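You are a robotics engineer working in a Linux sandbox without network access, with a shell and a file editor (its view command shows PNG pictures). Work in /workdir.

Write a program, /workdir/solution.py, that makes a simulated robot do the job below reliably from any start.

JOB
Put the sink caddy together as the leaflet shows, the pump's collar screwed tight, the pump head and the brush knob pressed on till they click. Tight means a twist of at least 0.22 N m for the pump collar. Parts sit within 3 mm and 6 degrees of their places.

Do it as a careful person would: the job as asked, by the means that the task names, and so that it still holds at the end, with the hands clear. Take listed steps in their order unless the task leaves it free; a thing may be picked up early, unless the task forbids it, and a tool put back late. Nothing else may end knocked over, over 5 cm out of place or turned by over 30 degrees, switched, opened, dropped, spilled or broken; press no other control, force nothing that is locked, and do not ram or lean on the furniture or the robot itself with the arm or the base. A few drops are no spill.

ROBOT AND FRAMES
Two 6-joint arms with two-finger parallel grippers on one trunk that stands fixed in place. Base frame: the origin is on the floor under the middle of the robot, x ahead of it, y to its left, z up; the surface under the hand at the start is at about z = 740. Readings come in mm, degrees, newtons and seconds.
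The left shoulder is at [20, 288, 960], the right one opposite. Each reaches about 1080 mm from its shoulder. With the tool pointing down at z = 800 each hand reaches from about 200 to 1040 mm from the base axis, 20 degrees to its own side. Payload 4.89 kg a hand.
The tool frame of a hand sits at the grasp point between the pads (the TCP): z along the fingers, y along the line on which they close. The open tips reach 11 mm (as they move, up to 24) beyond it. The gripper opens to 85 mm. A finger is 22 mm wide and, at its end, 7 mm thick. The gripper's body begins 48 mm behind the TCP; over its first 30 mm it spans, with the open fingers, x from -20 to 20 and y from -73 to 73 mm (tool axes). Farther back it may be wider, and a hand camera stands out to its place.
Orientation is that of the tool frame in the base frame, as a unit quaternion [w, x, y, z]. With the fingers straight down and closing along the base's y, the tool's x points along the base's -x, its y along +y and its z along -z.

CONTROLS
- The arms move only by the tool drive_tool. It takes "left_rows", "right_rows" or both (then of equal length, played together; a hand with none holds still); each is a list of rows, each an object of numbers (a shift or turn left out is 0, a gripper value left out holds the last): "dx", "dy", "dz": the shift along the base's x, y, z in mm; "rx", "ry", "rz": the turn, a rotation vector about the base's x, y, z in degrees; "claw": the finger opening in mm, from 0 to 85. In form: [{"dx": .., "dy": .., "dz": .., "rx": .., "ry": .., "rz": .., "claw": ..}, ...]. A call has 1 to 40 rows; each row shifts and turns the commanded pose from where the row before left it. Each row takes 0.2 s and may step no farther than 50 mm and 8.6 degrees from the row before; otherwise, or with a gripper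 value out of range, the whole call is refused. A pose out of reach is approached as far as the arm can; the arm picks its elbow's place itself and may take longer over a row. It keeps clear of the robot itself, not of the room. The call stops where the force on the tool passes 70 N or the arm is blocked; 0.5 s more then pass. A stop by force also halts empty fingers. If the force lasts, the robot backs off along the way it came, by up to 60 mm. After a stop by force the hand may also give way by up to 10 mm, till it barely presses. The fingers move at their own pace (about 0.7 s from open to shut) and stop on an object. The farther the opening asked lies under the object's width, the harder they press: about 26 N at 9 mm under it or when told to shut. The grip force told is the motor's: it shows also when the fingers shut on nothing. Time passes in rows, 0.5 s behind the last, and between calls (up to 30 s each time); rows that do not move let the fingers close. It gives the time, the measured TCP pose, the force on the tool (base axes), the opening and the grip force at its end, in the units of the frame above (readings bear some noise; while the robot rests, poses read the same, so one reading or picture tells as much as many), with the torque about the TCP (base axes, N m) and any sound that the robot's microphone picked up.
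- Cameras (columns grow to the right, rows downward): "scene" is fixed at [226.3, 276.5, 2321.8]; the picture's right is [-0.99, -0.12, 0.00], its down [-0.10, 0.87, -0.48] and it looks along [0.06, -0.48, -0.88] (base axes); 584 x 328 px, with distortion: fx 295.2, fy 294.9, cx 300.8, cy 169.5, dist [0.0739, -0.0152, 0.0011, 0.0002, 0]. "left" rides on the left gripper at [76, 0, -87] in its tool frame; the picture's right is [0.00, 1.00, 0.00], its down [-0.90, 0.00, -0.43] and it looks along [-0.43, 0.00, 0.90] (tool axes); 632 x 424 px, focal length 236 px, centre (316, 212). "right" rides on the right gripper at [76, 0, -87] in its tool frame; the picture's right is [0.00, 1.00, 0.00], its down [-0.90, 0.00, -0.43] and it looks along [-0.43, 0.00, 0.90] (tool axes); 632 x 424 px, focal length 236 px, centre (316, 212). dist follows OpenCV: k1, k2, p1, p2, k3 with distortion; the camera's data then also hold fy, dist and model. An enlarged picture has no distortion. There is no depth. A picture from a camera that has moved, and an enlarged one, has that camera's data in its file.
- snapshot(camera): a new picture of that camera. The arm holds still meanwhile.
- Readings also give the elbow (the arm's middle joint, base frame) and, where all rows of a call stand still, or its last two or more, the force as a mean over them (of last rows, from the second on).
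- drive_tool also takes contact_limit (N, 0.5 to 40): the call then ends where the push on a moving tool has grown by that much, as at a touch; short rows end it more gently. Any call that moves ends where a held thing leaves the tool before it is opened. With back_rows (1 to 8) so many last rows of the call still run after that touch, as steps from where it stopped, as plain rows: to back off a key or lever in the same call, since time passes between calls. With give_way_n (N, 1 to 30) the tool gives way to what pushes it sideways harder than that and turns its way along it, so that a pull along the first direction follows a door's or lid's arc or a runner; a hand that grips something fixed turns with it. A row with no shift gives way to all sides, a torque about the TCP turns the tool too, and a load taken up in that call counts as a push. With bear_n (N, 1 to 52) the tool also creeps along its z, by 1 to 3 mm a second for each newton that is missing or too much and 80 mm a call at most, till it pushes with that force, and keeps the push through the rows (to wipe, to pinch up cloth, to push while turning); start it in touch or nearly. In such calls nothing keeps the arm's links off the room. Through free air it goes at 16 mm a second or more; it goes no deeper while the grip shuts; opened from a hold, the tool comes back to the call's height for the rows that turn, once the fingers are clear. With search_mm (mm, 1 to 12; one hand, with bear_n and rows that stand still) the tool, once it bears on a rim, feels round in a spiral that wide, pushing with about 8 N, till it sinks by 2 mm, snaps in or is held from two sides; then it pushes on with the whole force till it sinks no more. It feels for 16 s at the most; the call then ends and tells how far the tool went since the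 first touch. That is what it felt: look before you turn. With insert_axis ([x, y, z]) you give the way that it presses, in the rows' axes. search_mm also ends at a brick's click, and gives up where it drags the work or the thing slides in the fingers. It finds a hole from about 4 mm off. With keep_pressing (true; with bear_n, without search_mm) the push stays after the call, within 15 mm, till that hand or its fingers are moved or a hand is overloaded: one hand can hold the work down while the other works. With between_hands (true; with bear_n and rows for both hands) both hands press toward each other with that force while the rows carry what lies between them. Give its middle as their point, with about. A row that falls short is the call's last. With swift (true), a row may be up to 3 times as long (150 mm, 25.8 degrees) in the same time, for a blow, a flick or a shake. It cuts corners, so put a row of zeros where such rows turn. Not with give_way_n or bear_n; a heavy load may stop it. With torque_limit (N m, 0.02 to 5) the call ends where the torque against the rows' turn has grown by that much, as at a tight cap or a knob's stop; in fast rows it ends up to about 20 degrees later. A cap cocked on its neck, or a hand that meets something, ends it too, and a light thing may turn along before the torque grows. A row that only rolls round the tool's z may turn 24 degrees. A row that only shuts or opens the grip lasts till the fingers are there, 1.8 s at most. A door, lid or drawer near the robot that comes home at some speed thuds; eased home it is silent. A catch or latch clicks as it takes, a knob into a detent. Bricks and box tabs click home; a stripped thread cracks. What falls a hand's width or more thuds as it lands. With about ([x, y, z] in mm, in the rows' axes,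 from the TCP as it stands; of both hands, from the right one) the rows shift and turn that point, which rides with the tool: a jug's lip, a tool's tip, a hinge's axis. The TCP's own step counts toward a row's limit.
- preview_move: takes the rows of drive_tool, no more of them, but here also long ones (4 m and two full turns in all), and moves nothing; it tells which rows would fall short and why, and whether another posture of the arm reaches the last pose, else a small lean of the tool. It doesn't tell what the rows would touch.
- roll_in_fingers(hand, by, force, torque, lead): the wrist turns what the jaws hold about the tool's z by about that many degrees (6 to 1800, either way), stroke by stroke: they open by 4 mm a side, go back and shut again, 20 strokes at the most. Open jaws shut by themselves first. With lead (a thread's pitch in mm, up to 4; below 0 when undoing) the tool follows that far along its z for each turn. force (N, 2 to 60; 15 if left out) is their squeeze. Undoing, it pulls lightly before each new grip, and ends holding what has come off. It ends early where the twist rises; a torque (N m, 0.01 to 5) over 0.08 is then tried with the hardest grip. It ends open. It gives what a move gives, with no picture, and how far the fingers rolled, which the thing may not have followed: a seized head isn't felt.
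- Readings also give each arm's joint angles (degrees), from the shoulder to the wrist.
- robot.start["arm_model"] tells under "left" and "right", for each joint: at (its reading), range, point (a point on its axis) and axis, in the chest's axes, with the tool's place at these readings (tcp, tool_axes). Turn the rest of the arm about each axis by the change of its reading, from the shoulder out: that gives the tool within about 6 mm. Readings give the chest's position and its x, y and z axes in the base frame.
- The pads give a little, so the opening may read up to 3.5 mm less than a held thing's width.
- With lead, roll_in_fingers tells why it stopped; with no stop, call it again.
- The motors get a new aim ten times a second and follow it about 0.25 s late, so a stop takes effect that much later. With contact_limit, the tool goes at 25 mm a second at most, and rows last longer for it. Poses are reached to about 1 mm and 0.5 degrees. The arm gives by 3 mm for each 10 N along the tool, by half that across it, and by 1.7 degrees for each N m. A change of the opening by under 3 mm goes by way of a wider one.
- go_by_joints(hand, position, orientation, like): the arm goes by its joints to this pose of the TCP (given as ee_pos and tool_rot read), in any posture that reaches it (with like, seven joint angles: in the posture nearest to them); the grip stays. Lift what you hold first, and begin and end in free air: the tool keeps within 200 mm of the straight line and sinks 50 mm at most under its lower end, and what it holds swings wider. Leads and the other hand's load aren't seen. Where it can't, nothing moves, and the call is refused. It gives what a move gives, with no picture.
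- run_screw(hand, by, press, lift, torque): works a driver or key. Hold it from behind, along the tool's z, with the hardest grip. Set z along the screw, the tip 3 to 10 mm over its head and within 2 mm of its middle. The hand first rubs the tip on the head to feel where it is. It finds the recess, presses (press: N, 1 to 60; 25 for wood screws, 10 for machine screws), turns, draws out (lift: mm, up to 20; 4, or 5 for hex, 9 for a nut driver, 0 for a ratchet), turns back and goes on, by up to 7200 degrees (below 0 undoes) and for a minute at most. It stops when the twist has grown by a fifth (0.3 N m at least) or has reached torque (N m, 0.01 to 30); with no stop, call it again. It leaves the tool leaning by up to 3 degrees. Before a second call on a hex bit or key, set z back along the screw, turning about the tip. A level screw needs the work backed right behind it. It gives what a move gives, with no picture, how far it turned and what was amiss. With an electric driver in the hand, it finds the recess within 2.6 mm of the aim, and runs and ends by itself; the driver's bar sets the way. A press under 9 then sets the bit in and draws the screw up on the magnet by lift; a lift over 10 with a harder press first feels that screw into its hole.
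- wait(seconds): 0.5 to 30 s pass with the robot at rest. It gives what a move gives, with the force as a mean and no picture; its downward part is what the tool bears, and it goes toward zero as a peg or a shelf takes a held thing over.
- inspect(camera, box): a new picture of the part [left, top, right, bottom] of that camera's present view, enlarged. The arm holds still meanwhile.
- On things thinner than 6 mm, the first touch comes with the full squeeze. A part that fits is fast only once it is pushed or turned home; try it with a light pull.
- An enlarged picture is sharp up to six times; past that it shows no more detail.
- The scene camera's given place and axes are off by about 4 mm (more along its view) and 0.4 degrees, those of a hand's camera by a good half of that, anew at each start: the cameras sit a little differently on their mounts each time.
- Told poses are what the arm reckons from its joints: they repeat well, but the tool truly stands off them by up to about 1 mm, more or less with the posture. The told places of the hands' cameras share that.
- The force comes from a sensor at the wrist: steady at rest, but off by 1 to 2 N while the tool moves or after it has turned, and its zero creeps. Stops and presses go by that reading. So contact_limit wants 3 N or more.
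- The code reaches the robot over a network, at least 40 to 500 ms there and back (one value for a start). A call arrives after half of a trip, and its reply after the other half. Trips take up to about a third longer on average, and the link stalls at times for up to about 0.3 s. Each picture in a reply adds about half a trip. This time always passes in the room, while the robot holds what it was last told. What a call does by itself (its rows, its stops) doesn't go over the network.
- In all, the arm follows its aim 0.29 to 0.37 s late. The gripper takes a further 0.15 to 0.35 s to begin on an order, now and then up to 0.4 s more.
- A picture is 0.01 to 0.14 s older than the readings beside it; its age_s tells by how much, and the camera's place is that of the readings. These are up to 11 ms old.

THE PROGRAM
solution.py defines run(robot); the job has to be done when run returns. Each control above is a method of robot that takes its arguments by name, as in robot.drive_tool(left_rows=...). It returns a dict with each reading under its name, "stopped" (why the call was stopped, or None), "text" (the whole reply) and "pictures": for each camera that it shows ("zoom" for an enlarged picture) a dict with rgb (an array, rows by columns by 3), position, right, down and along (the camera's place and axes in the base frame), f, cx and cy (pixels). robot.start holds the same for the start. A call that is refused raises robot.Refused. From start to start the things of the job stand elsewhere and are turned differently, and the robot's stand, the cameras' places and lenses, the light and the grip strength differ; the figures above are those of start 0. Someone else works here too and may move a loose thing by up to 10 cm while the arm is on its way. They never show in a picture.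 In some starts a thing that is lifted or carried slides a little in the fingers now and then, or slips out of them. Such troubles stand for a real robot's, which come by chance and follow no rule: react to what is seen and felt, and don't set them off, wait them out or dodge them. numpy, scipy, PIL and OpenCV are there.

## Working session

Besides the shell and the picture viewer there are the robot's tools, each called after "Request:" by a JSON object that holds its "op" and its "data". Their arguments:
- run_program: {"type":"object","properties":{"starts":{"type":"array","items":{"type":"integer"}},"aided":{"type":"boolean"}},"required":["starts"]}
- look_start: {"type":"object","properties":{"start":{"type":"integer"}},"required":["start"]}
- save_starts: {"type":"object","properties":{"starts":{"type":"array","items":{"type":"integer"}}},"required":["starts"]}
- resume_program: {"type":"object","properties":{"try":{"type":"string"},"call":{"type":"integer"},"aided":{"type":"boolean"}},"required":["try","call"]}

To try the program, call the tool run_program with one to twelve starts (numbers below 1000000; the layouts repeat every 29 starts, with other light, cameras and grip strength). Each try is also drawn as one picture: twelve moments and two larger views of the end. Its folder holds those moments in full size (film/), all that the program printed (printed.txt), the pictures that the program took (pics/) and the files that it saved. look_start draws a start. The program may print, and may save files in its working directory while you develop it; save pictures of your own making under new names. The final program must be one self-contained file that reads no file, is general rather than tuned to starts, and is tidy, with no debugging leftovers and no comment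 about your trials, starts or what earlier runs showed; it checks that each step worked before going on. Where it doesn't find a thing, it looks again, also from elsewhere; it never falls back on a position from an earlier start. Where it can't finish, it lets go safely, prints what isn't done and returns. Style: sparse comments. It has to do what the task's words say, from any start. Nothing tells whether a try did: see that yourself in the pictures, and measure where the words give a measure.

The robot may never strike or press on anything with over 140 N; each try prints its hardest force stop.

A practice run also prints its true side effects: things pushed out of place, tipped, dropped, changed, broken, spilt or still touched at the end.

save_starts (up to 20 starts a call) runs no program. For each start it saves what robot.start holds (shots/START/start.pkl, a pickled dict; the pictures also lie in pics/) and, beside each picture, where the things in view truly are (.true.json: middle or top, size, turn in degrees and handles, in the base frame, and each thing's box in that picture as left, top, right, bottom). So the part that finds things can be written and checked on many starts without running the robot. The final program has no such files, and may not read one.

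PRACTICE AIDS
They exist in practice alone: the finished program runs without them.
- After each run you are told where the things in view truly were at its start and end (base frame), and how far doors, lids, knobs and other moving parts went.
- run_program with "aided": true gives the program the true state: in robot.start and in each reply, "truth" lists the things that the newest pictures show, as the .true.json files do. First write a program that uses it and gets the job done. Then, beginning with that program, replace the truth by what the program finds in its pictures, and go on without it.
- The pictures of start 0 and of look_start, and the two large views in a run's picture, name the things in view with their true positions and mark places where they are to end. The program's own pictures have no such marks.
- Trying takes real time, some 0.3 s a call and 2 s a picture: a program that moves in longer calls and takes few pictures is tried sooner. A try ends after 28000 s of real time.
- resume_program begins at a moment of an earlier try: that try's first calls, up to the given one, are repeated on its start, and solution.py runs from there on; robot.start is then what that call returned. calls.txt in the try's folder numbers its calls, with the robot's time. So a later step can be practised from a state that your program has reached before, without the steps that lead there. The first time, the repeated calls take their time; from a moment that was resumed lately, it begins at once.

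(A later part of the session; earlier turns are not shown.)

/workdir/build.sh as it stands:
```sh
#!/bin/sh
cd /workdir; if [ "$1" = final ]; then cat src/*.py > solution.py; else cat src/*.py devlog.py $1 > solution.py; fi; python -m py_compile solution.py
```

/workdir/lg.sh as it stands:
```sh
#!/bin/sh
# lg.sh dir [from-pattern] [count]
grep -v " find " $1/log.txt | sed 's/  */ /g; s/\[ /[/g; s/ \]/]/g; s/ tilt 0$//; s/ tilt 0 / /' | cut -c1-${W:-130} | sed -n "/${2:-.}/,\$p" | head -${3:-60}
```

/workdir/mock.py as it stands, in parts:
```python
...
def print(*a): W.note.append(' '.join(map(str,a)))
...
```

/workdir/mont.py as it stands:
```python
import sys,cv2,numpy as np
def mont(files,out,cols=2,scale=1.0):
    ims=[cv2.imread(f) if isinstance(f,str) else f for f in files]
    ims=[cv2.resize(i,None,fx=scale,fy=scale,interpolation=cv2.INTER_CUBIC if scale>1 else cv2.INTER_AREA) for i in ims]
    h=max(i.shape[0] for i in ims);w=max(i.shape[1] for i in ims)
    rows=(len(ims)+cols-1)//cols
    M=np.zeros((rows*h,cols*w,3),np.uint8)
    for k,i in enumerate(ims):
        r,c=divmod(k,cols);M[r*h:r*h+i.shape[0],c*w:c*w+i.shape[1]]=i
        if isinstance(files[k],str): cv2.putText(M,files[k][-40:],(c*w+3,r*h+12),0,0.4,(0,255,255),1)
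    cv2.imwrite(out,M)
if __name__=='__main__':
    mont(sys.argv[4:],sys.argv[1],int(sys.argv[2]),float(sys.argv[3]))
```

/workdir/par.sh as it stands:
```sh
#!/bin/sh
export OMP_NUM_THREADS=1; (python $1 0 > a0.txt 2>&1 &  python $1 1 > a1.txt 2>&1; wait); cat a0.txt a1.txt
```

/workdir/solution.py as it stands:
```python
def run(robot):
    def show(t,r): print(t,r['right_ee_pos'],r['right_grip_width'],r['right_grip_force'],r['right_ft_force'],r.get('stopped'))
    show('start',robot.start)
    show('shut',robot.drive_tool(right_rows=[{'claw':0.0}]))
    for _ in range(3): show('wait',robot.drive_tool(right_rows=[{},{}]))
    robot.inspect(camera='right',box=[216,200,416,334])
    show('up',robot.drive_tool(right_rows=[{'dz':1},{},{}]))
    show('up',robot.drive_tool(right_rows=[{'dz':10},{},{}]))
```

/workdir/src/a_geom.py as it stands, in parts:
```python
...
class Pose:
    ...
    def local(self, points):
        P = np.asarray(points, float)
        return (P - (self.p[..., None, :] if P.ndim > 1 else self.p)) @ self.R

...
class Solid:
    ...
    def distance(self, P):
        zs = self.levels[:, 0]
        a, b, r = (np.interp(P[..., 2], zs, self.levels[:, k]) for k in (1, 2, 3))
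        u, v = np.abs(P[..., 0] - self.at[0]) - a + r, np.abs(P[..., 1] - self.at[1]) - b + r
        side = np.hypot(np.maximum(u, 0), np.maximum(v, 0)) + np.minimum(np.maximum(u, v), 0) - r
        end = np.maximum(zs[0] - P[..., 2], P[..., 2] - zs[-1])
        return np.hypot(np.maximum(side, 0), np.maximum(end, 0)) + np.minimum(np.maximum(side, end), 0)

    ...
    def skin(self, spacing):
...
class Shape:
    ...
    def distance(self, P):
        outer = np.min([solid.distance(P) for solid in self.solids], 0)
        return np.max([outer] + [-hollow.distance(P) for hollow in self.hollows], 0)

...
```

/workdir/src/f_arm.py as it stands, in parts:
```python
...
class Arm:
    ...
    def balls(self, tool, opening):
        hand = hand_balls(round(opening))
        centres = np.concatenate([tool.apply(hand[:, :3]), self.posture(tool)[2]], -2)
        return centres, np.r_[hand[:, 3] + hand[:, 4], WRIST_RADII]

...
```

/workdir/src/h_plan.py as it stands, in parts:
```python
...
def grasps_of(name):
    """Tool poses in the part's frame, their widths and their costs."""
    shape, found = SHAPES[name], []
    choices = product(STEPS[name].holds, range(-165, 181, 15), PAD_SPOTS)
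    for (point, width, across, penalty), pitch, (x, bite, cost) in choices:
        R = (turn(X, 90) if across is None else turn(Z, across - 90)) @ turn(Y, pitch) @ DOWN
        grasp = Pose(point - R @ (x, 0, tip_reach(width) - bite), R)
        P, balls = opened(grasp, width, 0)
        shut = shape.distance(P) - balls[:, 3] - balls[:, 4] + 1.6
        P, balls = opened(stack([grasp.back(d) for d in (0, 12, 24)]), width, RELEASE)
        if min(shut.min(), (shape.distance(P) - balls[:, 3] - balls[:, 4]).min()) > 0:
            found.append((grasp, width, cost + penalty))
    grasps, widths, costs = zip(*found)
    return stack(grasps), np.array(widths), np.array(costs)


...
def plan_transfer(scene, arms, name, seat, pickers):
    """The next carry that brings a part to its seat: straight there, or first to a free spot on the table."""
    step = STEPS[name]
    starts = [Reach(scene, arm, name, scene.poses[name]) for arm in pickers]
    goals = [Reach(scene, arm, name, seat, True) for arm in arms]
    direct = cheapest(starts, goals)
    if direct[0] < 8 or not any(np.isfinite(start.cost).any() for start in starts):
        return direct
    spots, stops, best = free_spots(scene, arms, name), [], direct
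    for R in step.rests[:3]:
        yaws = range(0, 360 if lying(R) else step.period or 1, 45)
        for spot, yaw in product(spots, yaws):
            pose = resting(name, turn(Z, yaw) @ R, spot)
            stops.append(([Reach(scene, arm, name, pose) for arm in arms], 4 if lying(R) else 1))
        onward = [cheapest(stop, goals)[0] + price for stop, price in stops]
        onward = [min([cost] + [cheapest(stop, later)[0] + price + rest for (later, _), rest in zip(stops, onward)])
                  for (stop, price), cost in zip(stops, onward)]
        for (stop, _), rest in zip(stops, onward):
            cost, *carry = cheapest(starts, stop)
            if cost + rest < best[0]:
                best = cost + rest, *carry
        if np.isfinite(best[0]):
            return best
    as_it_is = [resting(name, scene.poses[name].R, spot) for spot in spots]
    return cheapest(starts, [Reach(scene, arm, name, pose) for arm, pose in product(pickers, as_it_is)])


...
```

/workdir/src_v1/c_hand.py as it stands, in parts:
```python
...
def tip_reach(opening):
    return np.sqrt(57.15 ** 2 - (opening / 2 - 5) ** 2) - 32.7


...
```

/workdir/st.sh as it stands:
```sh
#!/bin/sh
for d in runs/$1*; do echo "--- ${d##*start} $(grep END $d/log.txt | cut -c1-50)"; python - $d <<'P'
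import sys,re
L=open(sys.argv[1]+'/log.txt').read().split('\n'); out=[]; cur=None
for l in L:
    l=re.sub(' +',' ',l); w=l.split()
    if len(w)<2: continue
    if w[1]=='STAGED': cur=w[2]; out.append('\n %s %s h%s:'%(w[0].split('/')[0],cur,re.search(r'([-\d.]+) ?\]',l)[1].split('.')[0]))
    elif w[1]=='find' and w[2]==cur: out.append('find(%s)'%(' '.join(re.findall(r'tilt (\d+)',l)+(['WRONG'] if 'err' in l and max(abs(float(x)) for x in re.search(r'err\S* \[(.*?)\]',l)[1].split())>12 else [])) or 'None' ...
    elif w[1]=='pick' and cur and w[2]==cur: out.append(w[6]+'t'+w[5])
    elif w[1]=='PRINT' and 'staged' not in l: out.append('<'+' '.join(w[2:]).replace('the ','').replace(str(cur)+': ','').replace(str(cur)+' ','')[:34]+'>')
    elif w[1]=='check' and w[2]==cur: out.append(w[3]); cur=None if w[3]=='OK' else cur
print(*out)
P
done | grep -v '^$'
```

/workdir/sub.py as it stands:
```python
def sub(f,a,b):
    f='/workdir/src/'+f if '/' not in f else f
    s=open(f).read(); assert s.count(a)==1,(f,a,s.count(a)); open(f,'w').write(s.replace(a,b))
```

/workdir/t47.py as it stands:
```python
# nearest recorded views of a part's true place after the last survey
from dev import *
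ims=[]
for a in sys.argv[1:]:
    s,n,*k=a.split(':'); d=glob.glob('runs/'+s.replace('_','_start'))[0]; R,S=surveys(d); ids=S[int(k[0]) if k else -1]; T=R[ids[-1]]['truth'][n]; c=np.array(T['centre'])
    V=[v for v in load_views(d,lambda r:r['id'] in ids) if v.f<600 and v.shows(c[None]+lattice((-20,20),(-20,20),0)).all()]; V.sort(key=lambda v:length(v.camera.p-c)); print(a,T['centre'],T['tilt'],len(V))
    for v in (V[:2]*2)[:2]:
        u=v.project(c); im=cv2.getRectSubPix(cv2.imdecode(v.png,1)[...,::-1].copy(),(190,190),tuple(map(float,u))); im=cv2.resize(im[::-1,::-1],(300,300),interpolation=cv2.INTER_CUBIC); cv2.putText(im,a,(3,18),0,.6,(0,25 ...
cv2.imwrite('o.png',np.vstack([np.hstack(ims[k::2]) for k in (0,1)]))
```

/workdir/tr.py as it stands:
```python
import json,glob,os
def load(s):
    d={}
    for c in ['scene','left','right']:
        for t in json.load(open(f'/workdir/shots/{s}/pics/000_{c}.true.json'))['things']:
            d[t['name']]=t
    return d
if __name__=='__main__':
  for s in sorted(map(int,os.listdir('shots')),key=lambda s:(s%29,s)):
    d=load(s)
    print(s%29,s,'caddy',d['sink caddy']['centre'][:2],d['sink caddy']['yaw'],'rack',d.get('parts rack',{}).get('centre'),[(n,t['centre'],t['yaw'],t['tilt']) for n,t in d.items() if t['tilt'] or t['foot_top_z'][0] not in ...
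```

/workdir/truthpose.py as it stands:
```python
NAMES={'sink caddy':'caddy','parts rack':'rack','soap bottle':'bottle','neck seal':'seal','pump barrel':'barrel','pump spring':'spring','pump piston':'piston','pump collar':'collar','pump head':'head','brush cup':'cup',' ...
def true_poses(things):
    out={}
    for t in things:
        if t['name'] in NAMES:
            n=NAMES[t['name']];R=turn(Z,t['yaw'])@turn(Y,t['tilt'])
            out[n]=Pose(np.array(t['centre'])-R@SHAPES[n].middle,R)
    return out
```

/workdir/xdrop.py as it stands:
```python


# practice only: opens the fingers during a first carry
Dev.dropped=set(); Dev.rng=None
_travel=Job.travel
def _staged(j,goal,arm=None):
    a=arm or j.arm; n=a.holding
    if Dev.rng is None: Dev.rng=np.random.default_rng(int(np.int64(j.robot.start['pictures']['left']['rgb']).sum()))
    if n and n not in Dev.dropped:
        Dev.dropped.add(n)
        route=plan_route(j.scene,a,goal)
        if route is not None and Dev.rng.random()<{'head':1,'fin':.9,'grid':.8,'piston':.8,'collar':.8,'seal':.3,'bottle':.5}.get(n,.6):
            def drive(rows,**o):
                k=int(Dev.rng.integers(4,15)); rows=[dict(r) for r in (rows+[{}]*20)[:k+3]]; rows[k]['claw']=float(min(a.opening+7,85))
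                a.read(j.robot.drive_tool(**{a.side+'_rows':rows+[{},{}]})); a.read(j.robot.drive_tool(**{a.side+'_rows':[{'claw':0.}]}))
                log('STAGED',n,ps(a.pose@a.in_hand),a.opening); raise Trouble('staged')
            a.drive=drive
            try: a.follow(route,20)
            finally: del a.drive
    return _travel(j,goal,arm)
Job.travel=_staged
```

```bash
cd /workdir && cat src/c_hand.py | head -42; cat > t50.py <<'E'
from dev import *
for n in STEPS:
    G,W,C=grasps_of(n); sh=SHAPES[n]; P=np.concatenate([s.skin(1.0) for s in sh.solids]+[sh.corners]); bad=Counter()
    for g,w in zip(G,W):
        q=g.local(P); m=(abs(q[:,0])<12.2)&(q[:,2]<tip_reach(w)+1.2)&(q[:,2]>tip_reach(w)-37)
        e=np.ptp(q[m,1])
        if e>w+2: bad[(w,round(e))]+=1
    print(n,len(W),{(float(a),b):c for (a,b),c in bad.items()})
E
OMP_NUM_THREADS=1 python t50.py
```

```text
# ---------------------------------------------------------------- the hand

DOWN = np.diag([-1.0, 1, -1])
CAMERA = Pose((76, 0, -87), turn(Y, -25.55) @ turn(Z, 90))
FOCAL, PICTURE = 235.6, np.array([632, 424])
OPEN = 85.0

# Edges of an open finger, y counted from its pad: the target for calibrating the hand's camera.
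PAD_EDGES = np.array([[(-10.72, 0, -18), (-10.76, 0, 4)], [(-5, 0, 10.41), (5, 0, 10.41)],
                      [(9.5, 1.5, 9.43), (9.5, 6, 9.43)], [(11, 1.65, -25), (11, 1.63, 5)],
                      [(11, 6.74, -25), (11, 6.68, 5)], [(11, 2.3, -26.78), (11, 6, -26.78)]])


def tip_reach(opening):
    return np.sqrt(57.15 ** 2 - (opening / 2 - 5) ** 2) - 32.7


@lru_cache(None)
def hand_balls(opening):
    """The hand as rows of x, y, z, radius and the gap to keep round that ball; the pads come first."""
    h, t = opening / 2, tip_reach(opening)
    knuckle, heel = np.array([h + 8.5, t - 45]), np.array([h + 27, t - 52])
    crank = np.array([np.interp(opening, (0, 30, 60, 85), (56, 62, 65, 64)), -66 - 0.28 * opening])
    side = [(x, h + 3.5, t - d, 3.5, 1) for x in (-7.3, 0, 7.3) for d in np.linspace(3.5, 34, 6)]
    side += [(x, h + 10, t - d, 3.5, 1.5) for x in (-4.5, 4.5) for d in np.linspace(10, 36, 5)]
    links = [*np.linspace(knuckle, (12, -81), 5), *np.linspace(heel, crank, 5), (knuckle + heel) / 2]
    side += [(x, y, z, 8, 3) for x in (-9, 9) for y, z in links]
    side += [(0, 12, -69, 21, 3), (0, 30, -86, 21, 3), (0, 48, -84, 12, 3)]
    both = np.repeat(side, 2, 0) * np.tile([[1] * 5, [1, -1, 1, 1, 1]], (len(side), 1))
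    rest = [(24 * np.cos(a), 24 * np.sin(a), -114, 16, 4) for a in np.arange(8) * np.pi / 4]
    rest += [(0, 0, z, 41, 8) for z in range(-135, -270, -30)]
    rest += [(-43, y, z, 16, 4) for y in (-6, 6) for z in (-96, -114)]
    rest += [(81, -6, -101, 19, 5), (81, 6, -101, 19, 5), (55, 0, -116, 14, 4)]
    return np.r_[both, rest]


PAD_BALLS = 36


def hand_hides(P, opening):
bottle 155 {}
seal 120 {}
barrel 256 {(19.0, 28): 4, (19.0, 27): 6, (19.0, 21): 2}
spring 120 {}
piston 437 {(9.0, 12): 22}
collar 120 {}
head 1844 {(26.0, 30): 60, (26.0, 29): 88, (26.0, 28): 26, (26.0, 37): 4, (26.0, 35): 4, (26.0, 33): 6, (26.0, 31): 6, (26.0, 32): 4, (26.0, 34): 2, (26.0, 42): 4, (26.0, 51): 12, (26.0, 53): 8, (26.0, 52): 4}
cup 240 {}
brush 137 {(12.0, 39): 4, (12.0, 37): 3, (12.0, 28): 1}
knob 120 {}
grid 226 {(16.0, 76): 10}
fin 288 {}
```

```bash
cd /workdir && python - <<'E'
from sub import sub
sub('h_plan.py','''        if min(shut.min(), (shape.distance(P) - balls[:, 3] - balls[:, 4]).min()) > 0:
''','''        room = min(shut.min(), (shape.distance(P) - balls[:, 3] - balls[:, 4]).min())
        P = grasp.local(np.r_[shape.skin, shape.points])
        between_pads = P[(abs(P[:, 0]) < 12) & (P[:, 2] < tip_reach(width) + 1), 1]
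        if room > 0 and np.ptp(between_pads) < width + 2.4:
''')
E
OMP_NUM_THREADS=1 python t50.py; cat t38.py; timeout 500 ./par.sh t38.py
```

```text
bottle 155 {}
seal 120 {}
barrel 246 {(19.0, 21): 2}
spring 120 {}
piston 414 {}
collar 120 {}
head 1686 {(26.0, 29): 44, (26.0, 28): 26}
cup 240 {}
brush 134 {(12.0, 39): 3, (12.0, 37): 1, (12.0, 28): 1}
knob 120 {}
grid 216 {}
fin 288 {}
# can each part in each rest be brought to its seat?
exec(open('dev.py').read())
d='runs/034_start183'; R,S=surveys(d)
class Rb:
    start={s+k:v for s in('left','right') for k,v in dict(_tool_rot=[0,0,1,0],_ee_pos=[0,0,0],_grip_width=85,_ft_force=[0]*3,_moment=[0]*3).items()}
j=Job(Rb); j.poses.update({n:Pose(*p) for n,p in R[S[0][-1]+1]['poses'].items()}); j.scene.map([v for v in load_views(d,lambda r:r['id'] in S[0][:28]) if v.f<600])
rng=np.random.default_rng(int(sys.argv[1]))
ONLY=os.environ.get("ONLY","")
for n,st in STEPS.items():
    out=''
    for Rr in st.rests*2*(n in ONLY):
        while True:
            j.poses[n]=resting(n,turn(Z,rng.uniform(0,360))@Rr,np.array([rng.uniform(650,900),rng.uniform(-300,200),0]))
            if j.scene.gap_to_parts(j.poses[n].apply(SHAPES[n].skin),0,[n]).min()>25: break
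        out+=' | %d:'%round(angle(Rr[:,2],Z)); seat=j.seat(n); t=time.time()
        for k in range(4):
            c,*pl=plan_transfer(j.scene,j.arms,n,seat,j.arms)
            if not np.isfinite(c): out+=' NO'; break
            out+=' %.0f(w%.0f t%.0f>%.0f)'%(c,pl[0].width[pl[2]],angle(pl[0].tool[pl[2]].axis,-Z),angle(pl[1].tool[pl[2]].axis,-Z)); j.poses[n]=pl[1].part[pl[2]]
            if pl[1].pose is seat: break
    if n in FAST: j.fastened.add(n)
    j.poses[n]=j.seat(n); print(n,out,flush=True)
bottle 
seal 
barrel 
spring 
piston 
collar 
head 
cup 
brush 
knob 
grid 
fin 
bottle 
seal 
barrel 
spring 
piston 
collar 
head 
cup 
brush 
knob 
grid 
fin 
```

```bash
cd /workdir && ONLY="barrel piston head grid fin brush" timeout 560 ./par.sh t38.py | grep "|" | sed 's/ t[0-9]*>[0-9]*//g' | cut -c1-330; ./build.sh xdrop.py; awk 'length>120' src/*.py
```

```text
barrel  | 84: 4(w28) | 180: 13(w19) 4(w28) | 84: 4(w28) | 180: 13(w19) 4(w28)
piston  | 0: 0(w9) | 93: 16(w9) 7(w9) | 0: 0(w9) | 93: 16(w9) 7(w9)
head  | 0: 1(w26) | 90: 12(w53) | 90: 14(w53) 1(w26) | 180: 46(w26) 11(w26) | 0: 1(w26) | 90: 14(w53) 1(w26) | 90: 12(w53) | 180: 45(w26) 11(w26)
brush  | 0: 1(w12) | 90: 6(w12) | 141: 10(w45) 5(w45) | 0: 1(w12) | 90: 5(w45) | 141: 11(w45) 5(w12)
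grid  | 0: 0(w16) | 25: 3(w16) | 138: 12(w64) 1(w52) | 101: 0(w16) 5(w16) | 180: 17(w64) 12(w64) 1(w52) | 0: 1(w16) | 25: 3(w52) | 138: 13(w64) 1(w52) | 101: 5(w16) | 180: 17(w64) 12(w64) 1(w52)
fin  | 0: 0(w6) | 90: 12(w60) 0(w6) | 90: 3(w6) | 0: 0(w6) | 90: 11(w60) | 90: 8(w6) 3(w6)
barrel  | 84: 4(w28) | 180: 13(w19) 4(w28) | 84: 4(w28) | 180: 13(w19) 4(w28)
piston  | 0: 0(w9) | 93: 7(w9) | 0: 0(w9) | 93: 7(w9)
head  | 0: 1(w26) | 90: 25(w22) 12(w53) | 90: 11(w26) | 180: 44(w26) 11(w26) | 0: 1(w26) | 90: 12(w53) | 90: 12(w53) | 180: 45(w26) 11(w26)
brush  | 0: 1(w12) | 90: 6(w45) | 141: 10(w45) 5(w45) | 0: 1(w12) | 90: 6(w45) | 141: 10(w45) 5(w12)
grid  | 0: 0(w16) | 25: 1(w52) | 138: 12(w64) 1(w52) | 101: 1(w16) 1(w16) 1(w16) 1(w16) | 180: 17(w64) 12(w64) 1(w52) | 0: 0(w16) | 25: 1(w52) | 138: 17(w64) 12(w64) 1(w52) | 101: 8(w16) | 180: 17(w64) 12(w64) 1(w52)
fin  | 0: 0(w6) | 90: 23(w60) 11(w60) | 90: 8(w6) 3(w6) | 0: 0(w6) | 90: 24(w60) 11(w60) | 90: 4(w6)
    'piston': Fitting('barrel', (0, 0, 89), 15, 0, [(40, 9, 90), (31, 9, 90), (7, 12.5, 90, 4), (25, 50, None, 6)], (0, 93)),
```

```bash
cd /workdir && python - <<'E'
from sub import sub
sub('h_plan.py','    for R in step.rests[:3]:','    for R in *step.rests[:3], scene.poses[name].R:')
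sub('b_parts.py',''' (25, 50, None, 6)], (0, 93)),''',''' (25, 50, None, 6)],
                      (0, 93)),''')
E
ONLY="grid" timeout 560 ./par.sh t38.py | grep "|" | sed 's/ t[0-9]*>[0-9]*//g' | cut -c1-330; ./build.sh xdrop.py; awk 'length>120' src/*.py; sed -i 's/^Dev.dropped=set(); Dev.rng=None/Dev.dropped=set(); Dev.rng=None; TRIES=7/' xdrop.py;  ./build.sh xdrop.py; df -h . | tail -1
```

```text
grid  | 0: 0(w16) | 25: 1(w52) | 138: 12(w64) 1(w52) | 101: 10(w16) 4(w16) | 180: 17(w64) 12(w64) 1(w52) | 0: 0(w16) | 25: 2(w52) | 138: 12(w64) 1(w52) | 101: 9(w16) 5(w16) | 180: 17(w64) 12(w64) 1(w52)
grid  | 0: 0(w16) | 25: 1(w52) | 138: 12(w64) 1(w52) | 101: 5(w16) | 180: 17(w64) 12(w64) 1(w52) | 0: 0(w16) | 25: 1(w52) | 138: 12(w64) 1(w52) | 101: 9(w16) 4(w16) | 180: 17(w64) 12(w64) 1(w52)
/dev/vda        252G   18G   64G  22% /
```

Request:
{"op": "run_program", "data": {"starts": [335,336,337,338,339,340,341,342,343,345], "aided": true}}

```text
start 335: the program ran to its end; ended at 2959 s after 1162 calls; force stops 0; side effects: none; picture: runs/043_start335/film.png
truly, at the start (base frame, mm): sink caddy middle [867.0, -254.0, 756.0], turned -69.0 degrees; drain grid middle [732.0, -255.0, 756.0], turned 85.0 degrees; sponge fin middle [808.0, -38.0, 799.0], turned -84.0 degrees; brush cup middle [685.0, -116.0, 758.0], turned 24.0 degrees; brush head middle [846.0, -437.0, 769.0], turned -22.0 degrees; soap bottle middle [673.0, 120.0, 794.0], turned -113.0 degrees; neck seal middle [947.0, -12.0, 744.0], turned 121.0 degrees; pump barrel middle [875.0, -32.0, 814.0], turned -84.0 degrees; pump spring middle [628.0, 17.0, 757.0], turned 145.0 degrees; pump piston middle [904.0, -99.0, 765.0], turned 74.0 degrees; brush knob middle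 [917.0, -507.0, 763.0], turned 51.0 degrees; pump collar middle [735.0, -18.0, 754.0], turned -165.0 degrees; pump head middle [810.0, 161.0, 751.0], turned -154.0 degrees; cracked seal middle [700.0, 270.0, 745.0], turned -90.0 degrees; new seal middle [700.0, 360.0, 745.0], turned -90.0 degrees; scrap tray middle [860.0, 300.0, 752.0], turned -90.0 degrees
truly, at the end (base frame, mm): sink caddy middle [867.0, -254.0, 756.0], turned -69.0 degrees; drain grid middle [893.0, -323.0, 767.0], turned 111.0 degrees; sponge fin middle [893.0, -323.0, 791.0], turned 111.0 degrees; brush cup middle [862.0, -243.0, 769.0], turned 108.0 degrees; brush head middle [860.0, -242.0, 784.0], turned 48.0 degrees; soap bottle middle [837.0, -176.0, 805.0], turned -161.0 degrees; pump barrel middle [837.0, -177.0, 819.0], turned -97.0 degrees; pump spring middle [837.0, -177.0, 839.0], turned -170.0 degrees; pump piston middle [837.0, -177.0, 881.0], turned 68.0 degrees; brush knob middle [860.0, -242.0, 824.0], turned 141.0 degrees; pump collar middle [837.0, -176.0, 859.0], turned -122.0 degrees; pump head middle [824.0, -182.0, 906.0], turned -68.0 degrees; new seal middle [700.0, 360.0, 745.0], turned -90.0 degrees

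start 336: the program ran to its end; ended at 2950 s after 1206 calls; force stops 0; side effects: none; picture: runs/043_start336/film.png
truly, at the start (base frame, mm): sink caddy middle [811.0, 22.0, 756.0], turned -179.0 degrees; drain grid middle [699.0, -232.0, 756.0], turned -163.0 degrees; sponge fin middle [751.0, 185.0, 799.0], turned -106.0 degrees; brush cup middle [942.0, -168.0, 758.0], turned -5.0 degrees; brush head middle [829.0, -140.0, 769.0], turned 154.0 degrees; soap bottle middle [767.0, 319.0, 794.0], turned 17.0 degrees; neck seal middle [953.0, 126.0, 744.0], turned -104.0 degrees; pump barrel middle [816.0, 167.0, 814.0], turned -106.0 degrees; pump spring middle [660.0, -22.0, 757.0], turned -33.0 degrees; pump piston middle [658.0, 53.0, 765.0], turned 49.0 degrees; brush knob middle [915.0, -264.0, 763.0], turned -45.0 degrees; pump collar middle [652.0, 130.0, 754.0], turned 110.0 degrees; pump head middle [715.0, -101.0, 751.0], turned 26.0 degrees; parts rack middle [794.0, 199.0, 770.0], turned -106.0 degrees; cracked seal middle [700.0, 470.0, 745.0], turned -90.0 degrees
truly, at the end (base frame, mm): sink caddy middle [811.0, 22.0, 756.0], turned -179.0 degrees; drain grid middle [699.0, -232.0, 756.0], turned -163.0 degrees; sponge fin middle [751.0, 185.0, 799.0], turned -106.0 degrees; brush cup middle [824.0, 22.0, 769.0], turned -3.0 degrees; brush head middle [822.0, 22.0, 784.0], turned -35.0 degrees; soap bottle middle [894.0, 23.0, 805.0], turned 0.0 degrees; neck seal middle [895.0, 23.0, 863.0], turned -75.0 degrees; pump barrel middle [895.0, 23.0, 819.0], turned 39.0 degrees; pump spring middle [894.0, 22.0, 839.0], turned -28.0 degrees; pump piston middle [895.0, 23.0, 881.0], turned 39.0 degrees; brush knob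 middle [915.0, -264.0, 763.0], turned -45.0 degrees; pump collar middle [894.0, 23.0, 859.0], turned -147.0 degrees; pump head middle [895.0, 38.0, 906.0], turned -179.0 degrees; cracked seal middle [700.0, 470.0, 745.0], turned -90.0 degrees

start 337: the program ran to its end; ended at 1091 s after 498 calls; force stops 0; side effects: none; picture: runs/043_start337/film.png
truly, at the start (base frame, mm): sink caddy middle [719.0, 19.0, 756.0], turned 99.0 degrees; drain grid middle [652.0, -210.0, 756.0], turned 164.0 degrees; sponge fin middle [834.0, 253.0, 799.0], turned -101.0 degrees; brush cup middle [845.0, 157.0, 758.0], turned -1.0 degrees; brush head middle [840.0, -159.0, 769.0], turned -138.0 degrees; soap bottle middle [647.0, 270.0, 794.0], turned -133.0 degrees; neck seal middle [805.0, 408.0, 744.0], turned -127.0 degrees; pump barrel middle [835.0, 319.0, 772.0], turned 78.0 degrees; pump piston middle [827.0, -46.0, 765.0], turned 84.0 degrees; brush knob middle [762.0, -195.0, 763.0], turned 23.0 degrees; pump collar middle [604.0, 95.0, 754.0], turned -10.0 degrees; pump head middle [730.0, 387.0, 751.0], turned -103.0 degrees
truly, at the end (base frame, mm): sink caddy middle [719.0, 19.0, 756.0], turned 99.0 degrees; drain grid middle [652.0, -210.0, 756.0], turned 164.0 degrees; sponge fin middle [834.0, 253.0, 799.0], turned -101.0 degrees; brush cup middle [845.0, 157.0, 758.0], turned -1.0 degrees; brush head middle [840.0, -159.0, 769.0], turned -138.0 degrees; soap bottle middle [732.0, -63.0, 805.0], turned -80.0 degrees; neck seal middle [732.0, -62.0, 863.0], turned -175.0 degrees; pump barrel middle [732.0, -62.0, 819.0], turned 33.0 degrees; pump spring middle [733.0, -62.0, 839.0], turned 61.0 degrees; pump piston middle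 [779.0, -14.0, 746.0], turned 20.0 degrees; brush knob middle [762.0, -195.0, 763.0], turned 23.0 degrees; pump collar middle [604.0, 95.0, 754.0], turned -10.0 degrees; pump head middle [730.0, 387.0, 751.0], turned -103.0 degrees

start 338: the program ran to its end; ended at 2072 s after 800 calls; force stops 0; side effects: sc head on the floor; picture: runs/043_start338/film.png
truly, at the start (base frame, mm): sink caddy middle [757.0, 11.0, 756.0], turned -93.0 degrees; drain grid middle [700.0, -172.0, 756.0], turned -11.0 degrees; sponge fin middle [874.0, 198.0, 799.0], turned -79.0 degrees; brush cup middle [903.0, -96.0, 758.0], turned 102.0 degrees; brush head middle [871.0, -177.0, 769.0], turned -24.0 degrees; soap bottle middle [786.0, 227.0, 794.0], turned -159.0 degrees; neck seal middle [867.0, -9.0, 744.0], turned -116.0 degrees; pump barrel middle [941.0, 211.0, 814.0], turned -79.0 degrees; pump spring middle [667.0, 52.0, 757.0], turned -36.0 degrees; pump piston middle [956.0, 0.0, 765.0], turned 151.0 degrees; brush knob middle [638.0, -61.0, 763.0], turned 32.0 degrees; pump collar middle [806.0, 333.0, 754.0], turned 170.0 degrees; pump head middle [653.0, 201.0, 751.0], turned 21.0 degrees; cracked seal middle [700.0, 520.0, 745.0], turned -90.0 degrees; parts rack middle [907.0, 230.0, 770.0], turned -79.0 degrees
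truly, at the end (base frame, mm): sink caddy middle [757.0, 10.0, 756.0], turned -93.0 degrees; drain grid middle [704.0, 258.0, 756.0], turned 0.0 degrees; sponge fin middle [874.0, 198.0, 799.0], turned -79.0 degrees; brush cup middle [903.0, -96.0, 758.0], turned 102.0 degrees; brush head middle [871.0, -177.0, 769.0], turned -24.0 degrees; soap bottle middle [762.0, 93.0, 805.0], turned 175.0 degrees; pump barrel middle [762.0, 94.0, 819.0], turned -126.0 degrees; pump spring middle [761.0, 94.0, 839.0], turned -14.0 degrees; pump piston middle [762.0, 94.0, 881.0], turned 143.0 degrees; brush knob middle [638.0, -61.0, 763.0], turned 32.0 degrees; pump collar middle [762.0, 93.0, 859.0], turned 143.0 degrees; pump head middle [45.0, 251.0, 26.0], turned -156.0 degrees; cracked seal middle [700.0, 520.0, 745.0], turned -90.0 degrees

start 339: the program ran to its end; ended at 2353 s after 1004 calls; force stops 0; side effects: none; picture: runs/043_start339/film.png
truly, at the start (base frame, mm): sink caddy middle [680.0, -84.0, 756.0], turned -89.0 degrees; drain grid middle [702.0, -352.0, 756.0], turned -19.0 degrees; sponge fin middle [780.0, 34.0, 799.0], turned -88.0 degrees; brush cup middle [825.0, -231.0, 758.0], turned 103.0 degrees; brush head middle [987.0, -383.0, 769.0], turned -141.0 degrees; soap bottle middle [814.0, -54.0, 794.0], turned 114.0 degrees; neck seal middle [621.0, 154.0, 744.0], turned 79.0 degrees; pump barrel middle [848.0, 37.0, 814.0], turned -88.0 degrees; pump spring middle [820.0, -139.0, 757.0], turned 16.0 degrees; pump piston middle [883.0, 235.0, 765.0], turned -127.0 degrees; brush knob middle [677.0, -438.0, 763.0], turned 140.0 degrees; pump collar middle [715.0, 159.0, 754.0], turned -33.0 degrees; pump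 head middle [807.0, 266.0, 751.0], turned 110.0 degrees; cracked seal middle [700.0, 370.0, 745.0], turned -90.0 degrees; new seal middle [700.0, 460.0, 745.0], turned -90.0 degrees; scrap tray middle [860.0, 400.0, 752.0], turned -90.0 degrees
truly, at the end (base frame, mm): sink caddy middle [679.0, -84.0, 756.0], turned -89.0 degrees; drain grid middle [681.0, -156.0, 767.0], turned -89.0 degrees; sponge fin middle [680.0, -157.0, 791.0], turned 91.0 degrees; brush cup middle [680.0, -71.0, 769.0], turned 162.0 degrees; brush head middle [679.0, -72.0, 784.0], turned -100.0 degrees; soap bottle middle [678.0, -1.0, 805.0], turned 89.0 degrees; neck seal middle [678.0, 0.0, 863.0], turned 62.0 degrees; pump spring middle [677.0, 0.0, 839.0], turned -23.0 degrees; pump piston middle [678.0, 0.0, 881.0], turned 118.0 degrees; brush knob middle [679.0, -72.0, 824.0], turned 170.0 degrees; pump collar middle [678.0, -1.0, 859.0], turned -46.0 degrees; pump head middle [664.0, 0.0, 906.0], turned -92.0 degrees; new seal middle [700.0, 460.0, 745.0], turned -90.0 degrees; cracked seal middle [700.0, 370.0, 745.0], turned -90.0 degrees

start 340: the program ran to its end; ended at 2874 s after 1219 calls; force stops 0; side effects: none; picture: runs/043_start340/film.png
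truly, at the start (base frame, mm): sink caddy middle [850.0, -1.0, 756.0], turned 0.0 degrees; drain grid middle [708.0, -127.0, 756.0], turned 55.0 degrees; sponge fin middle [791.0, 140.0, 799.0], turned -75.0 degrees; brush cup middle [643.0, -13.0, 758.0], turned 36.0 degrees; brush head middle [835.0, -159.0, 769.0], turned -153.0 degrees; soap bottle middle [695.0, 228.0, 794.0], turned -81.0 degrees; neck seal middle [942.0, 133.0, 744.0], turned 143.0 degrees; pump barrel middle [856.0, 157.0, 814.0], turned -75.0 degrees; pump spring middle [613.0, 120.0, 757.0], turned 64.0 degrees; pump piston middle [937.0, 144.0, 773.0], turned -16.0 degrees; brush knob middle [714.0, -268.0, 763.0], turned -110.0 degrees; pump collar middle [901.0, 314.0, 754.0], turned 96.0 degrees; pump head middle [688.0, 97.0, 751.0], turned -70.0 degrees; parts rack middle [821.0, 173.0, 770.0], turned -75.0 degrees; cracked seal middle [700.0, 520.0, 745.0], turned -90.0 degrees
truly, at the end (base frame, mm): sink caddy middle [850.0, -1.0, 756.0], turned 0.0 degrees; drain grid middle [923.0, -1.0, 767.0], turned 0.0 degrees; sponge fin middle [828.0, 80.0, 743.0], turned 50.0 degrees; brush cup middle [838.0, 0.0, 769.0], turned -108.0 degrees; brush head middle [838.0, -1.0, 784.0], turned 169.0 degrees; soap bottle middle [767.0, 0.0, 805.0], turned -90.0 degrees; pump barrel middle [767.0, 0.0, 819.0], turned -71.0 degrees; pump spring middle [767.0, 1.0, 839.0], turned -98.0 degrees; pump piston middle [767.0, 1.0, 881.0], turned 19.0 degrees; brush knob middle [838.0, -1.0, 824.0], turned -140.0 degrees; pump collar middle [767.0, 0.0, 859.0], turned -9.0 degrees; pump head middle [767.0, -13.0, 906.0], turned -1.0 degrees

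start 341: the program ran to its end; ended at 2126 s after 895 calls; force stops 0; side effects: none; picture: runs/043_start341/film.png
truly, at the start (base frame, mm): sink caddy middle [743.0, 67.0, 756.0], turned -141.0 degrees; drain grid middle [537.0, 27.0, 756.0], turned 120.0 degrees; sponge fin middle [931.0, 164.0, 799.0], turned -138.0 degrees; brush cup middle [708.0, -226.0, 758.0], turned 145.0 degrees; brush head middle [640.0, -93.0, 769.0], turned -139.0 degrees; soap bottle middle [943.0, 372.0, 794.0], turned -7.0 degrees; neck seal middle [853.0, -40.0, 744.0], turned -4.0 degrees; pump barrel middle [977.0, 113.0, 814.0], turned -138.0 degrees; pump spring middle [966.0, 314.0, 757.0], turned -134.0 degrees; pump piston middle [712.0, 261.0, 765.0], turned 94.0 degrees; brush knob middle [604.0, 152.0, 763.0], turned 114.0 degrees; pump collar middle [715.0, 174.0, 754.0], turned 132.0 degrees; pump head middle [931.0, 8.0, 751.0], turned -1.0 degrees; parts rack middle [975.0, 153.0, 770.0], turned -138.0 degrees
truly, at the end (base frame, mm): sink caddy middle [743.0, 67.0, 756.0], turned -141.0 degrees; drain grid middle [686.0, 21.0, 767.0], turned 38.0 degrees; sponge fin middle [686.0, 21.0, 791.0], turned 39.0 degrees; brush cup middle [752.0, 74.0, 769.0], turned 176.0 degrees; brush head middle [750.0, 74.0, 784.0], turned 94.0 degrees; soap bottle middle [808.0, 119.0, 805.0], turned -53.0 degrees; neck seal middle [808.0, 119.0, 863.0], turned 8.0 degrees; pump spring middle [809.0, 119.0, 839.0], turned -165.0 degrees; pump piston middle [808.0, 119.0, 881.0], turned -42.0 degrees; brush knob middle [750.0, 74.0, 824.0], turned -151.0 degrees; pump collar middle [808.0, 119.0, 859.0], turned 165.0 degrees; pump head middle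 [799.0, 130.0, 906.0], turned -141.0 degrees

start 342: the program ran to its end; ended at 1393 s after 563 calls; force stops 0; side effects: none; picture: runs/043_start342/film.png
truly, at the start (base frame, mm): sink caddy middle [856.0, -212.0, 756.0], turned 6.0 degrees; drain grid middle [726.0, -366.0, 756.0], turned 77.0 degrees; sponge fin middle [840.0, 84.0, 799.0], turned -83.0 degrees; brush cup middle [734.0, -85.0, 758.0], turned -56.0 degrees; brush head middle [667.0, -237.0, 769.0], turned -40.0 degrees; soap bottle middle [742.0, 224.0, 794.0], turned 7.0 degrees; neck seal middle [749.0, 16.0, 744.0], turned -45.0 degrees; pump barrel middle [934.0, 113.0, 773.0], turned 104.0 degrees; pump spring middle [695.0, 58.0, 757.0], turned 22.0 degrees; brush knob middle [835.0, -101.0, 763.0], turned 151.0 degrees; pump collar middle [663.0, -3.0, 754.0], turned -101.0 degrees; pump head middle [873.0, 274.0, 751.0], turned 93.0 degrees; cracked seal middle [700.0, 370.0, 745.0], turned -90.0 degrees; new seal middle [700.0, 460.0, 745.0], turned -90.0 degrees
truly, at the end (base frame, mm): sink caddy middle [856.0, -212.0, 756.0], turned 6.0 degrees; drain grid middle [726.0, -366.0, 756.0], turned 77.0 degrees; sponge fin middle [840.0, 84.0, 799.0], turned -83.0 degrees; brush cup middle [734.0, -85.0, 758.0], turned -56.0 degrees; brush head middle [667.0, -237.0, 769.0], turned -40.0 degrees; soap bottle middle [773.0, -221.0, 805.0], turned 6.0 degrees; neck seal middle [773.0, -220.0, 863.0], turned -77.0 degrees; pump barrel middle [773.0, -221.0, 819.0], turned 51.0 degrees; pump spring middle [731.0, -70.0, 761.0], turned -27.0 degrees; pump piston middle [809.0, 13.0, 765.0], turned 5.0 degrees; brush knob middle [835.0, -101.0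, 763.0], turned 151.0 degrees; pump collar middle [663.0, -3.0, 754.0], turned -101.0 degrees; pump head middle [873.0, 274.0, 751.0], turned 93.0 degrees; new seal middle [700.0, 460.0, 745.0], turned -90.0 degrees; cracked seal middle [700.0, 370.0, 745.0], turned -90.0 degrees

start 343: the program ran to its end; ended at 3360 s after 1291 calls; force stops 0; side effects: none; picture: runs/043_start343/film.png
truly, at the start (base frame, mm): sink caddy middle [788.0, -88.0, 756.0], turned -86.0 degrees; drain grid middle [896.0, -334.0, 756.0], turned -177.0 degrees; sponge fin middle [812.0, 94.0, 799.0], turned -94.0 degrees; brush cup middle [672.0, -166.0, 758.0], turned 82.0 degrees; brush head middle [681.0, -322.0, 769.0], turned -178.0 degrees; soap bottle middle [669.0, 244.0, 794.0], turned 62.0 degrees; neck seal middle [930.0, -28.0, 744.0], turned -75.0 degrees; pump barrel middle [879.0, 89.0, 814.0], turned -94.0 degrees; pump spring middle [618.0, 105.0, 757.0], turned 155.0 degrees; pump piston middle [757.0, 63.0, 765.0], turned -121.0 degrees; brush knob middle [903.0, -131.0, 763.0], turned -129.0 degrees; pump collar middle [862.0, 216.0, 754.0], turned 58.0 degrees; pump head middle [763.0, 295.0, 751.0], turned 133.0 degrees; cracked seal middle [700.0, 420.0, 745.0], turned -90.0 degrees; new seal middle [700.0, 510.0, 745.0], turned -90.0 degrees; scrap tray middle [860.0, 450.0, 752.0], turned -90.0 degrees
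truly, at the end (base frame, mm): sink caddy middle [788.0, -88.0, 756.0], turned -86.0 degrees; drain grid middle [793.0, -161.0, 767.0], turned -85.0 degrees; sponge fin middle [943.0, 62.0, 755.0], turned -4.0 degrees; brush cup middle [787.0, -77.0, 769.0], turned 142.0 degrees; brush head middle [786.0, -78.0, 784.0], turned -117.0 degrees; soap bottle middle [782.0, -6.0, 805.0], turned 93.0 degrees; neck seal middle [781.0, -6.0, 863.0], turned -109.0 degrees; pump barrel middle [782.0, -6.0, 819.0], turned -9.0 degrees; pump spring middle [781.0, -6.0, 839.0], turned 146.0 degrees; pump piston middle [781.0, -5.0, 881.0], turned -148.0 degrees; brush knob middle [786.0, -78.0, 824.0], turned -84.0 degrees; pump collar middle [782.0, -6.0, 859.0], turned -50.0 degrees; pump head middle [768.0, -6.0, 906.0], turned -86.0 degrees; cracked seal middle [700.0, 420.0, 745.0], turned -90.0 degrees; new seal middle [700.0, 510.0, 745.0], turned -90.0 degrees

start 345: the program ran to its end; ended at 2954 s after 1085 calls; force stops 0; side effects: sc brush on the floor; picture: runs/043_start345/film.png
truly, at the start (base frame, mm): sink caddy middle [738.0, 39.0, 756.0], turned -87.0 degrees; drain grid middle [753.0, -174.0, 756.0], turned 66.0 degrees; sponge fin middle [808.0, 241.0, 799.0], turned -56.0 degrees; brush cup middle [961.0, -108.0, 758.0], turned -102.0 degrees; brush head middle [907.0, 83.0, 769.0], turned 83.0 degrees; soap bottle middle [892.0, -15.0, 794.0], turned 87.0 degrees; neck seal middle [627.0, -23.0, 744.0], turned -6.0 degrees; pump barrel middle [865.0, 279.0, 814.0], turned -56.0 degrees; pump spring middle [843.0, 149.0, 757.0], turned -54.0 degrees; pump piston middle [682.0, 322.0, 765.0], turned -120.0 degrees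; brush knob middle [666.0, -135.0, 763.0], turned 110.0 degrees; pump collar middle [897.0, 411.0, 754.0], turned 142.0 degrees; pump head middle [669.0, 214.0, 751.0], turned 127.0 degrees; parts rack middle [826.0, 283.0, 770.0], turned -56.0 degrees; cracked seal middle [700.0, 570.0, 745.0], turned -90.0 degrees
truly, at the end (base frame, mm): sink caddy middle [738.0, 39.0, 756.0], turned -87.0 degrees; drain grid middle [753.0, -174.0, 756.0], turned 66.0 degrees; sponge fin middle [808.0, 241.0, 799.0], turned -56.0 degrees; brush cup middle [737.0, 51.0, 769.0], turned -51.0 degrees; brush head middle [633.0, -554.0, 29.0], turned 160.0 degrees; soap bottle middle [733.0, 121.0, 805.0], turned 93.0 degrees; neck seal middle [733.0, 121.0, 863.0], turned 16.0 degrees; pump barrel middle [733.0, 121.0, 819.0], turned -78.0 degrees; pump spring middle [733.0, 120.0, 839.0], turned -67.0 degrees; pump piston middle [732.0, 121.0, 881.0], turned -147.0 degrees; brush knob middle [666.0, -135.0, 763.0], turned 110.0 degrees; pump collar middle [733.0, 121.0, 859.0], turned 90.0 degrees; pump head middle [719.0, 120.0, 907.0], turned -86.0 degrees
```

```bash
cd /workdir && ./st.sh 043 | grep -v "^ [0-9]* [a-z]* h[0-9]*: find([0-9]*) \(w[0-9]*t[0-9]* \)*OK *$" | cut -c1-330
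```

```text
--- 335 1162/2959 END real 4165 cpu 774 MB 313 views 451
 183 spring h101: find(90) 
 247 collar h15: w36t0 w36t0 OK 
 629 cup h195: find(0 WRONG) <no way to grasp cup> find(0) w56t15 OK 
 759 brush h73: find(84) w12t7 w45t44 w45t0 OK <grid: grid has moved> 
 1003 fin h182: find(90) w60t45 <slipped> find(90) w60t45 w6t0 OK <done>
--- 336 1206/2950 END real 4729 cpu 1226 MB 307 views 445
 116 barrel h134: find(119 WRONG) <is not where it was> find(119 WRONG) <is not where it was> find(119 WRONG) w28t31 <stopped in row 1 (left hand): held> find(112 WRONG) w19t26 w28t40 OK 
 429 collar h123: find(180) w36t15 <does not go in> w36t45 w36t45 OK 
 960 brush h74: find(51) w45t66 BAD <is not where it was> find(180) <no way to grasp brush> find(180) BAD <no way to grasp brush> find(180) BAD <no way to grasp brush> find(180) <no way to grasp brush> <not done: brush, knob, grid, fin>
--- 337 498/1091 END real 1365 cpu 192 MB 265 views 233
<barrel: barrel slipped> 
 231 piston h118: find(93) <no way to grasp piston> find(93 WRONG) <no way to grasp piston> find(93) <no way to grasp piston> find(93) <no way to grasp piston> find(93 WRONG) <no way to grasp piston> find(93 WRONG) <is not where it was> <not done: piston, collar, head, cu>
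--- 338 800/2072 END real 4281 cpu 1126 MB 262 views 313
 501 head h159: find(90 WRONG) <is not where it was> find(90 WRONG) <is not where it was> find(90 WRONG) <is not where it was> find(90 WRONG) <is not where it was> find(90 WRONG) 
 733 grid h69: find(32) w16t18 <not done: head, cup, brush, knob, >
--- 339 1004/2353 END real 2908 cpu 265 MB 294 views 379
 531 head h82: find(180) w26t30 <left arm fell short> w26t50 OK 
 921 fin h115: find(0) w6t0 OK <done>
--- 340 1219/2874 END real 3939 cpu 645 MB 313 views 480
 87 piston h159: find(0) 
 547 head h206: find(90) w22t3 w26t49 BAD BAD w26t0 OK 
 715 cup h165: find(0) w56t0 OK <brush: brush has moved> 
 949 fin h79: find(90) <no way to grasp fin> find(90) <no way to grasp fin> find(90 WRONG) <is not where it was> find(90 WRONG) <no way to grasp fin> find(90 WRONG) <is not where it was> find(90 WRONG) <is not where it was> <not done: fin>
--- 341 895/2126 END real 2592 cpu 240 MB 330 views 328
 122 barrel h124: find(85) 
 189 head h37: find(0) 
 819 fin h150: find(25) w60t6 OK <done>
--- 342 563/1393 END real 3463 cpu 1187 MB 267 views 279
 272 spring h101: find(0 WRONG) <no way to grasp spring> find(0 WRONG) <is not in barrel> find(0 WRONG) <is not where it was> find(0 WRONG) <is not in barrel> find(0 WRONG) <is not in barrel> find(0 WRONG) <is not where it was> <not done: spring, piston, collar, >
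--- 343 1291/3360 END real 4350 cpu 825 MB 321 views 535
 421 collar h138: find(90 WRONG) <is not where it was> find(90) w36t2 w36t45 OK 
 1020 fin h199: find(76) <no way to grasp fin> find(76) <no way to grasp fin> find(76) <no way to grasp fin> find(76) <no way to grasp fin> find(76 WRONG) <is not where it was> find(76) <no way to grasp fin> <not done: fin>
--- 345 1085/2954 END real 4427 cpu 1020 MB 312 views 445
 409 collar h119: find(0 WRONG) <no way to grasp collar> find(0) w36t0 OK 
 815 brush h127: find(0 WRONG) <is not where it was> find(0 WRONG) <is not where it was> find(0 WRONG) <is not where it was> find(0 WRONG) <is not where it was> find(0 WRONG) <is not where it was> find(0 WRONG) <is not where it was> <not done: brush, knob, grid, fin>
```

```bash
cd /workdir && OMP_NUM_THREADS=1 python t47.py 043_337:piston 043_340:fin 043_343:fin 043_342:spring 043_336:brush:-5;  ./lg.sh runs/043_start336 "STAGED brush" 22 | cut -c1-120
```

```text
043_337:piston [779.0, -14.0, 746.0] 93 8
043_340:fin [828.0, 80.0, 743.0] 90 10
043_343:fin [943.0, 62.0, 755.0] 76 8
043_342:spring [731.0, -70.0, 761.0] 0 7
043_336:brush:-5 [822.0, 31.0, 802.0] 51 6
960/2276 STAGED brush [823.6 21.5 74.5] t0 y15 0.0
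960/2276 PRINT brush: staged
998/2336 survey 21 [0.93, 0.94]
998/2336 track brush v331,323,325,329 q0.55 [821.7 36.4 24.7] t10 y-178 err [2.4 1. -8.5] tilt 51
998/2336 == brush
1004/2383 track brush v339,340 q0.43 [806.1 40.4 95.1] t151 y166 err [-2.5 5. 7.5] tilt 51
1004/2383 tumbled brush q0.60 [818.1 62.7 84.9] t124 y107 err [-1.2 7.7 6.6] tilt 51
1004/2383 pick brush right tilt 66 w45 open58 cost 6.7
1007/2399 seen brush v341 q0.38 [0.3 1.1 0.]
1012/2409 held brush v342 q0.50 d [-0.3 -0. 0.6] r [0.1 -0.5 -0.2] err [-1.2 8.1 6.3] tilt 50
1014/2416 held brush v343 q0.44 d [-0.3 0. -0.1] r [0. 0. -0.] err [0. -1. -8.8] tilt 173
1014/2416 seen cup v343 q0.57 [0.7 0.9 0.]
1017/2424 feel 4 False left [0.2 0.9 0.7] F [0. 0.7 2.4] foot 21.6
1025/2437 track brush v344,345 q0.35 [821.2 22. 20.9] t0 y45 err [-0.8 0. 6.1] tilt 180
1025/2437 tumbled brush q0.36 [814.9 11.1 88.] t160 y-175 err [-1.8 -2.6 16.5] tilt 180
1025/2437 check brush BAD [-9.3 -10.8 73.]
1025/2437 == brush
1029/2460 track brush v346,347 q0.28 [814.5 11.6 90.6] t161 y179 err [-1.5 -2.8 19.1] tilt 180
1029/2460 tumbled brush q0.35 [821.1 21.5 92.3] t178 y94 err [-0.1 -0.6 19.1] tilt 180
1031/2470 track brush v347,348 q0.35 [815.2 15.5 88.5] t165 y-179 err [-2.3 -0.7 16.2] tilt 180
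1031/2470 tumbled brush q0.35 [815.2 15.5 88.5] t165 y-179 err [-2.3 -0.7 16.2] tilt 180
1031/2470 PRINT brush: the brush is not where it was
```

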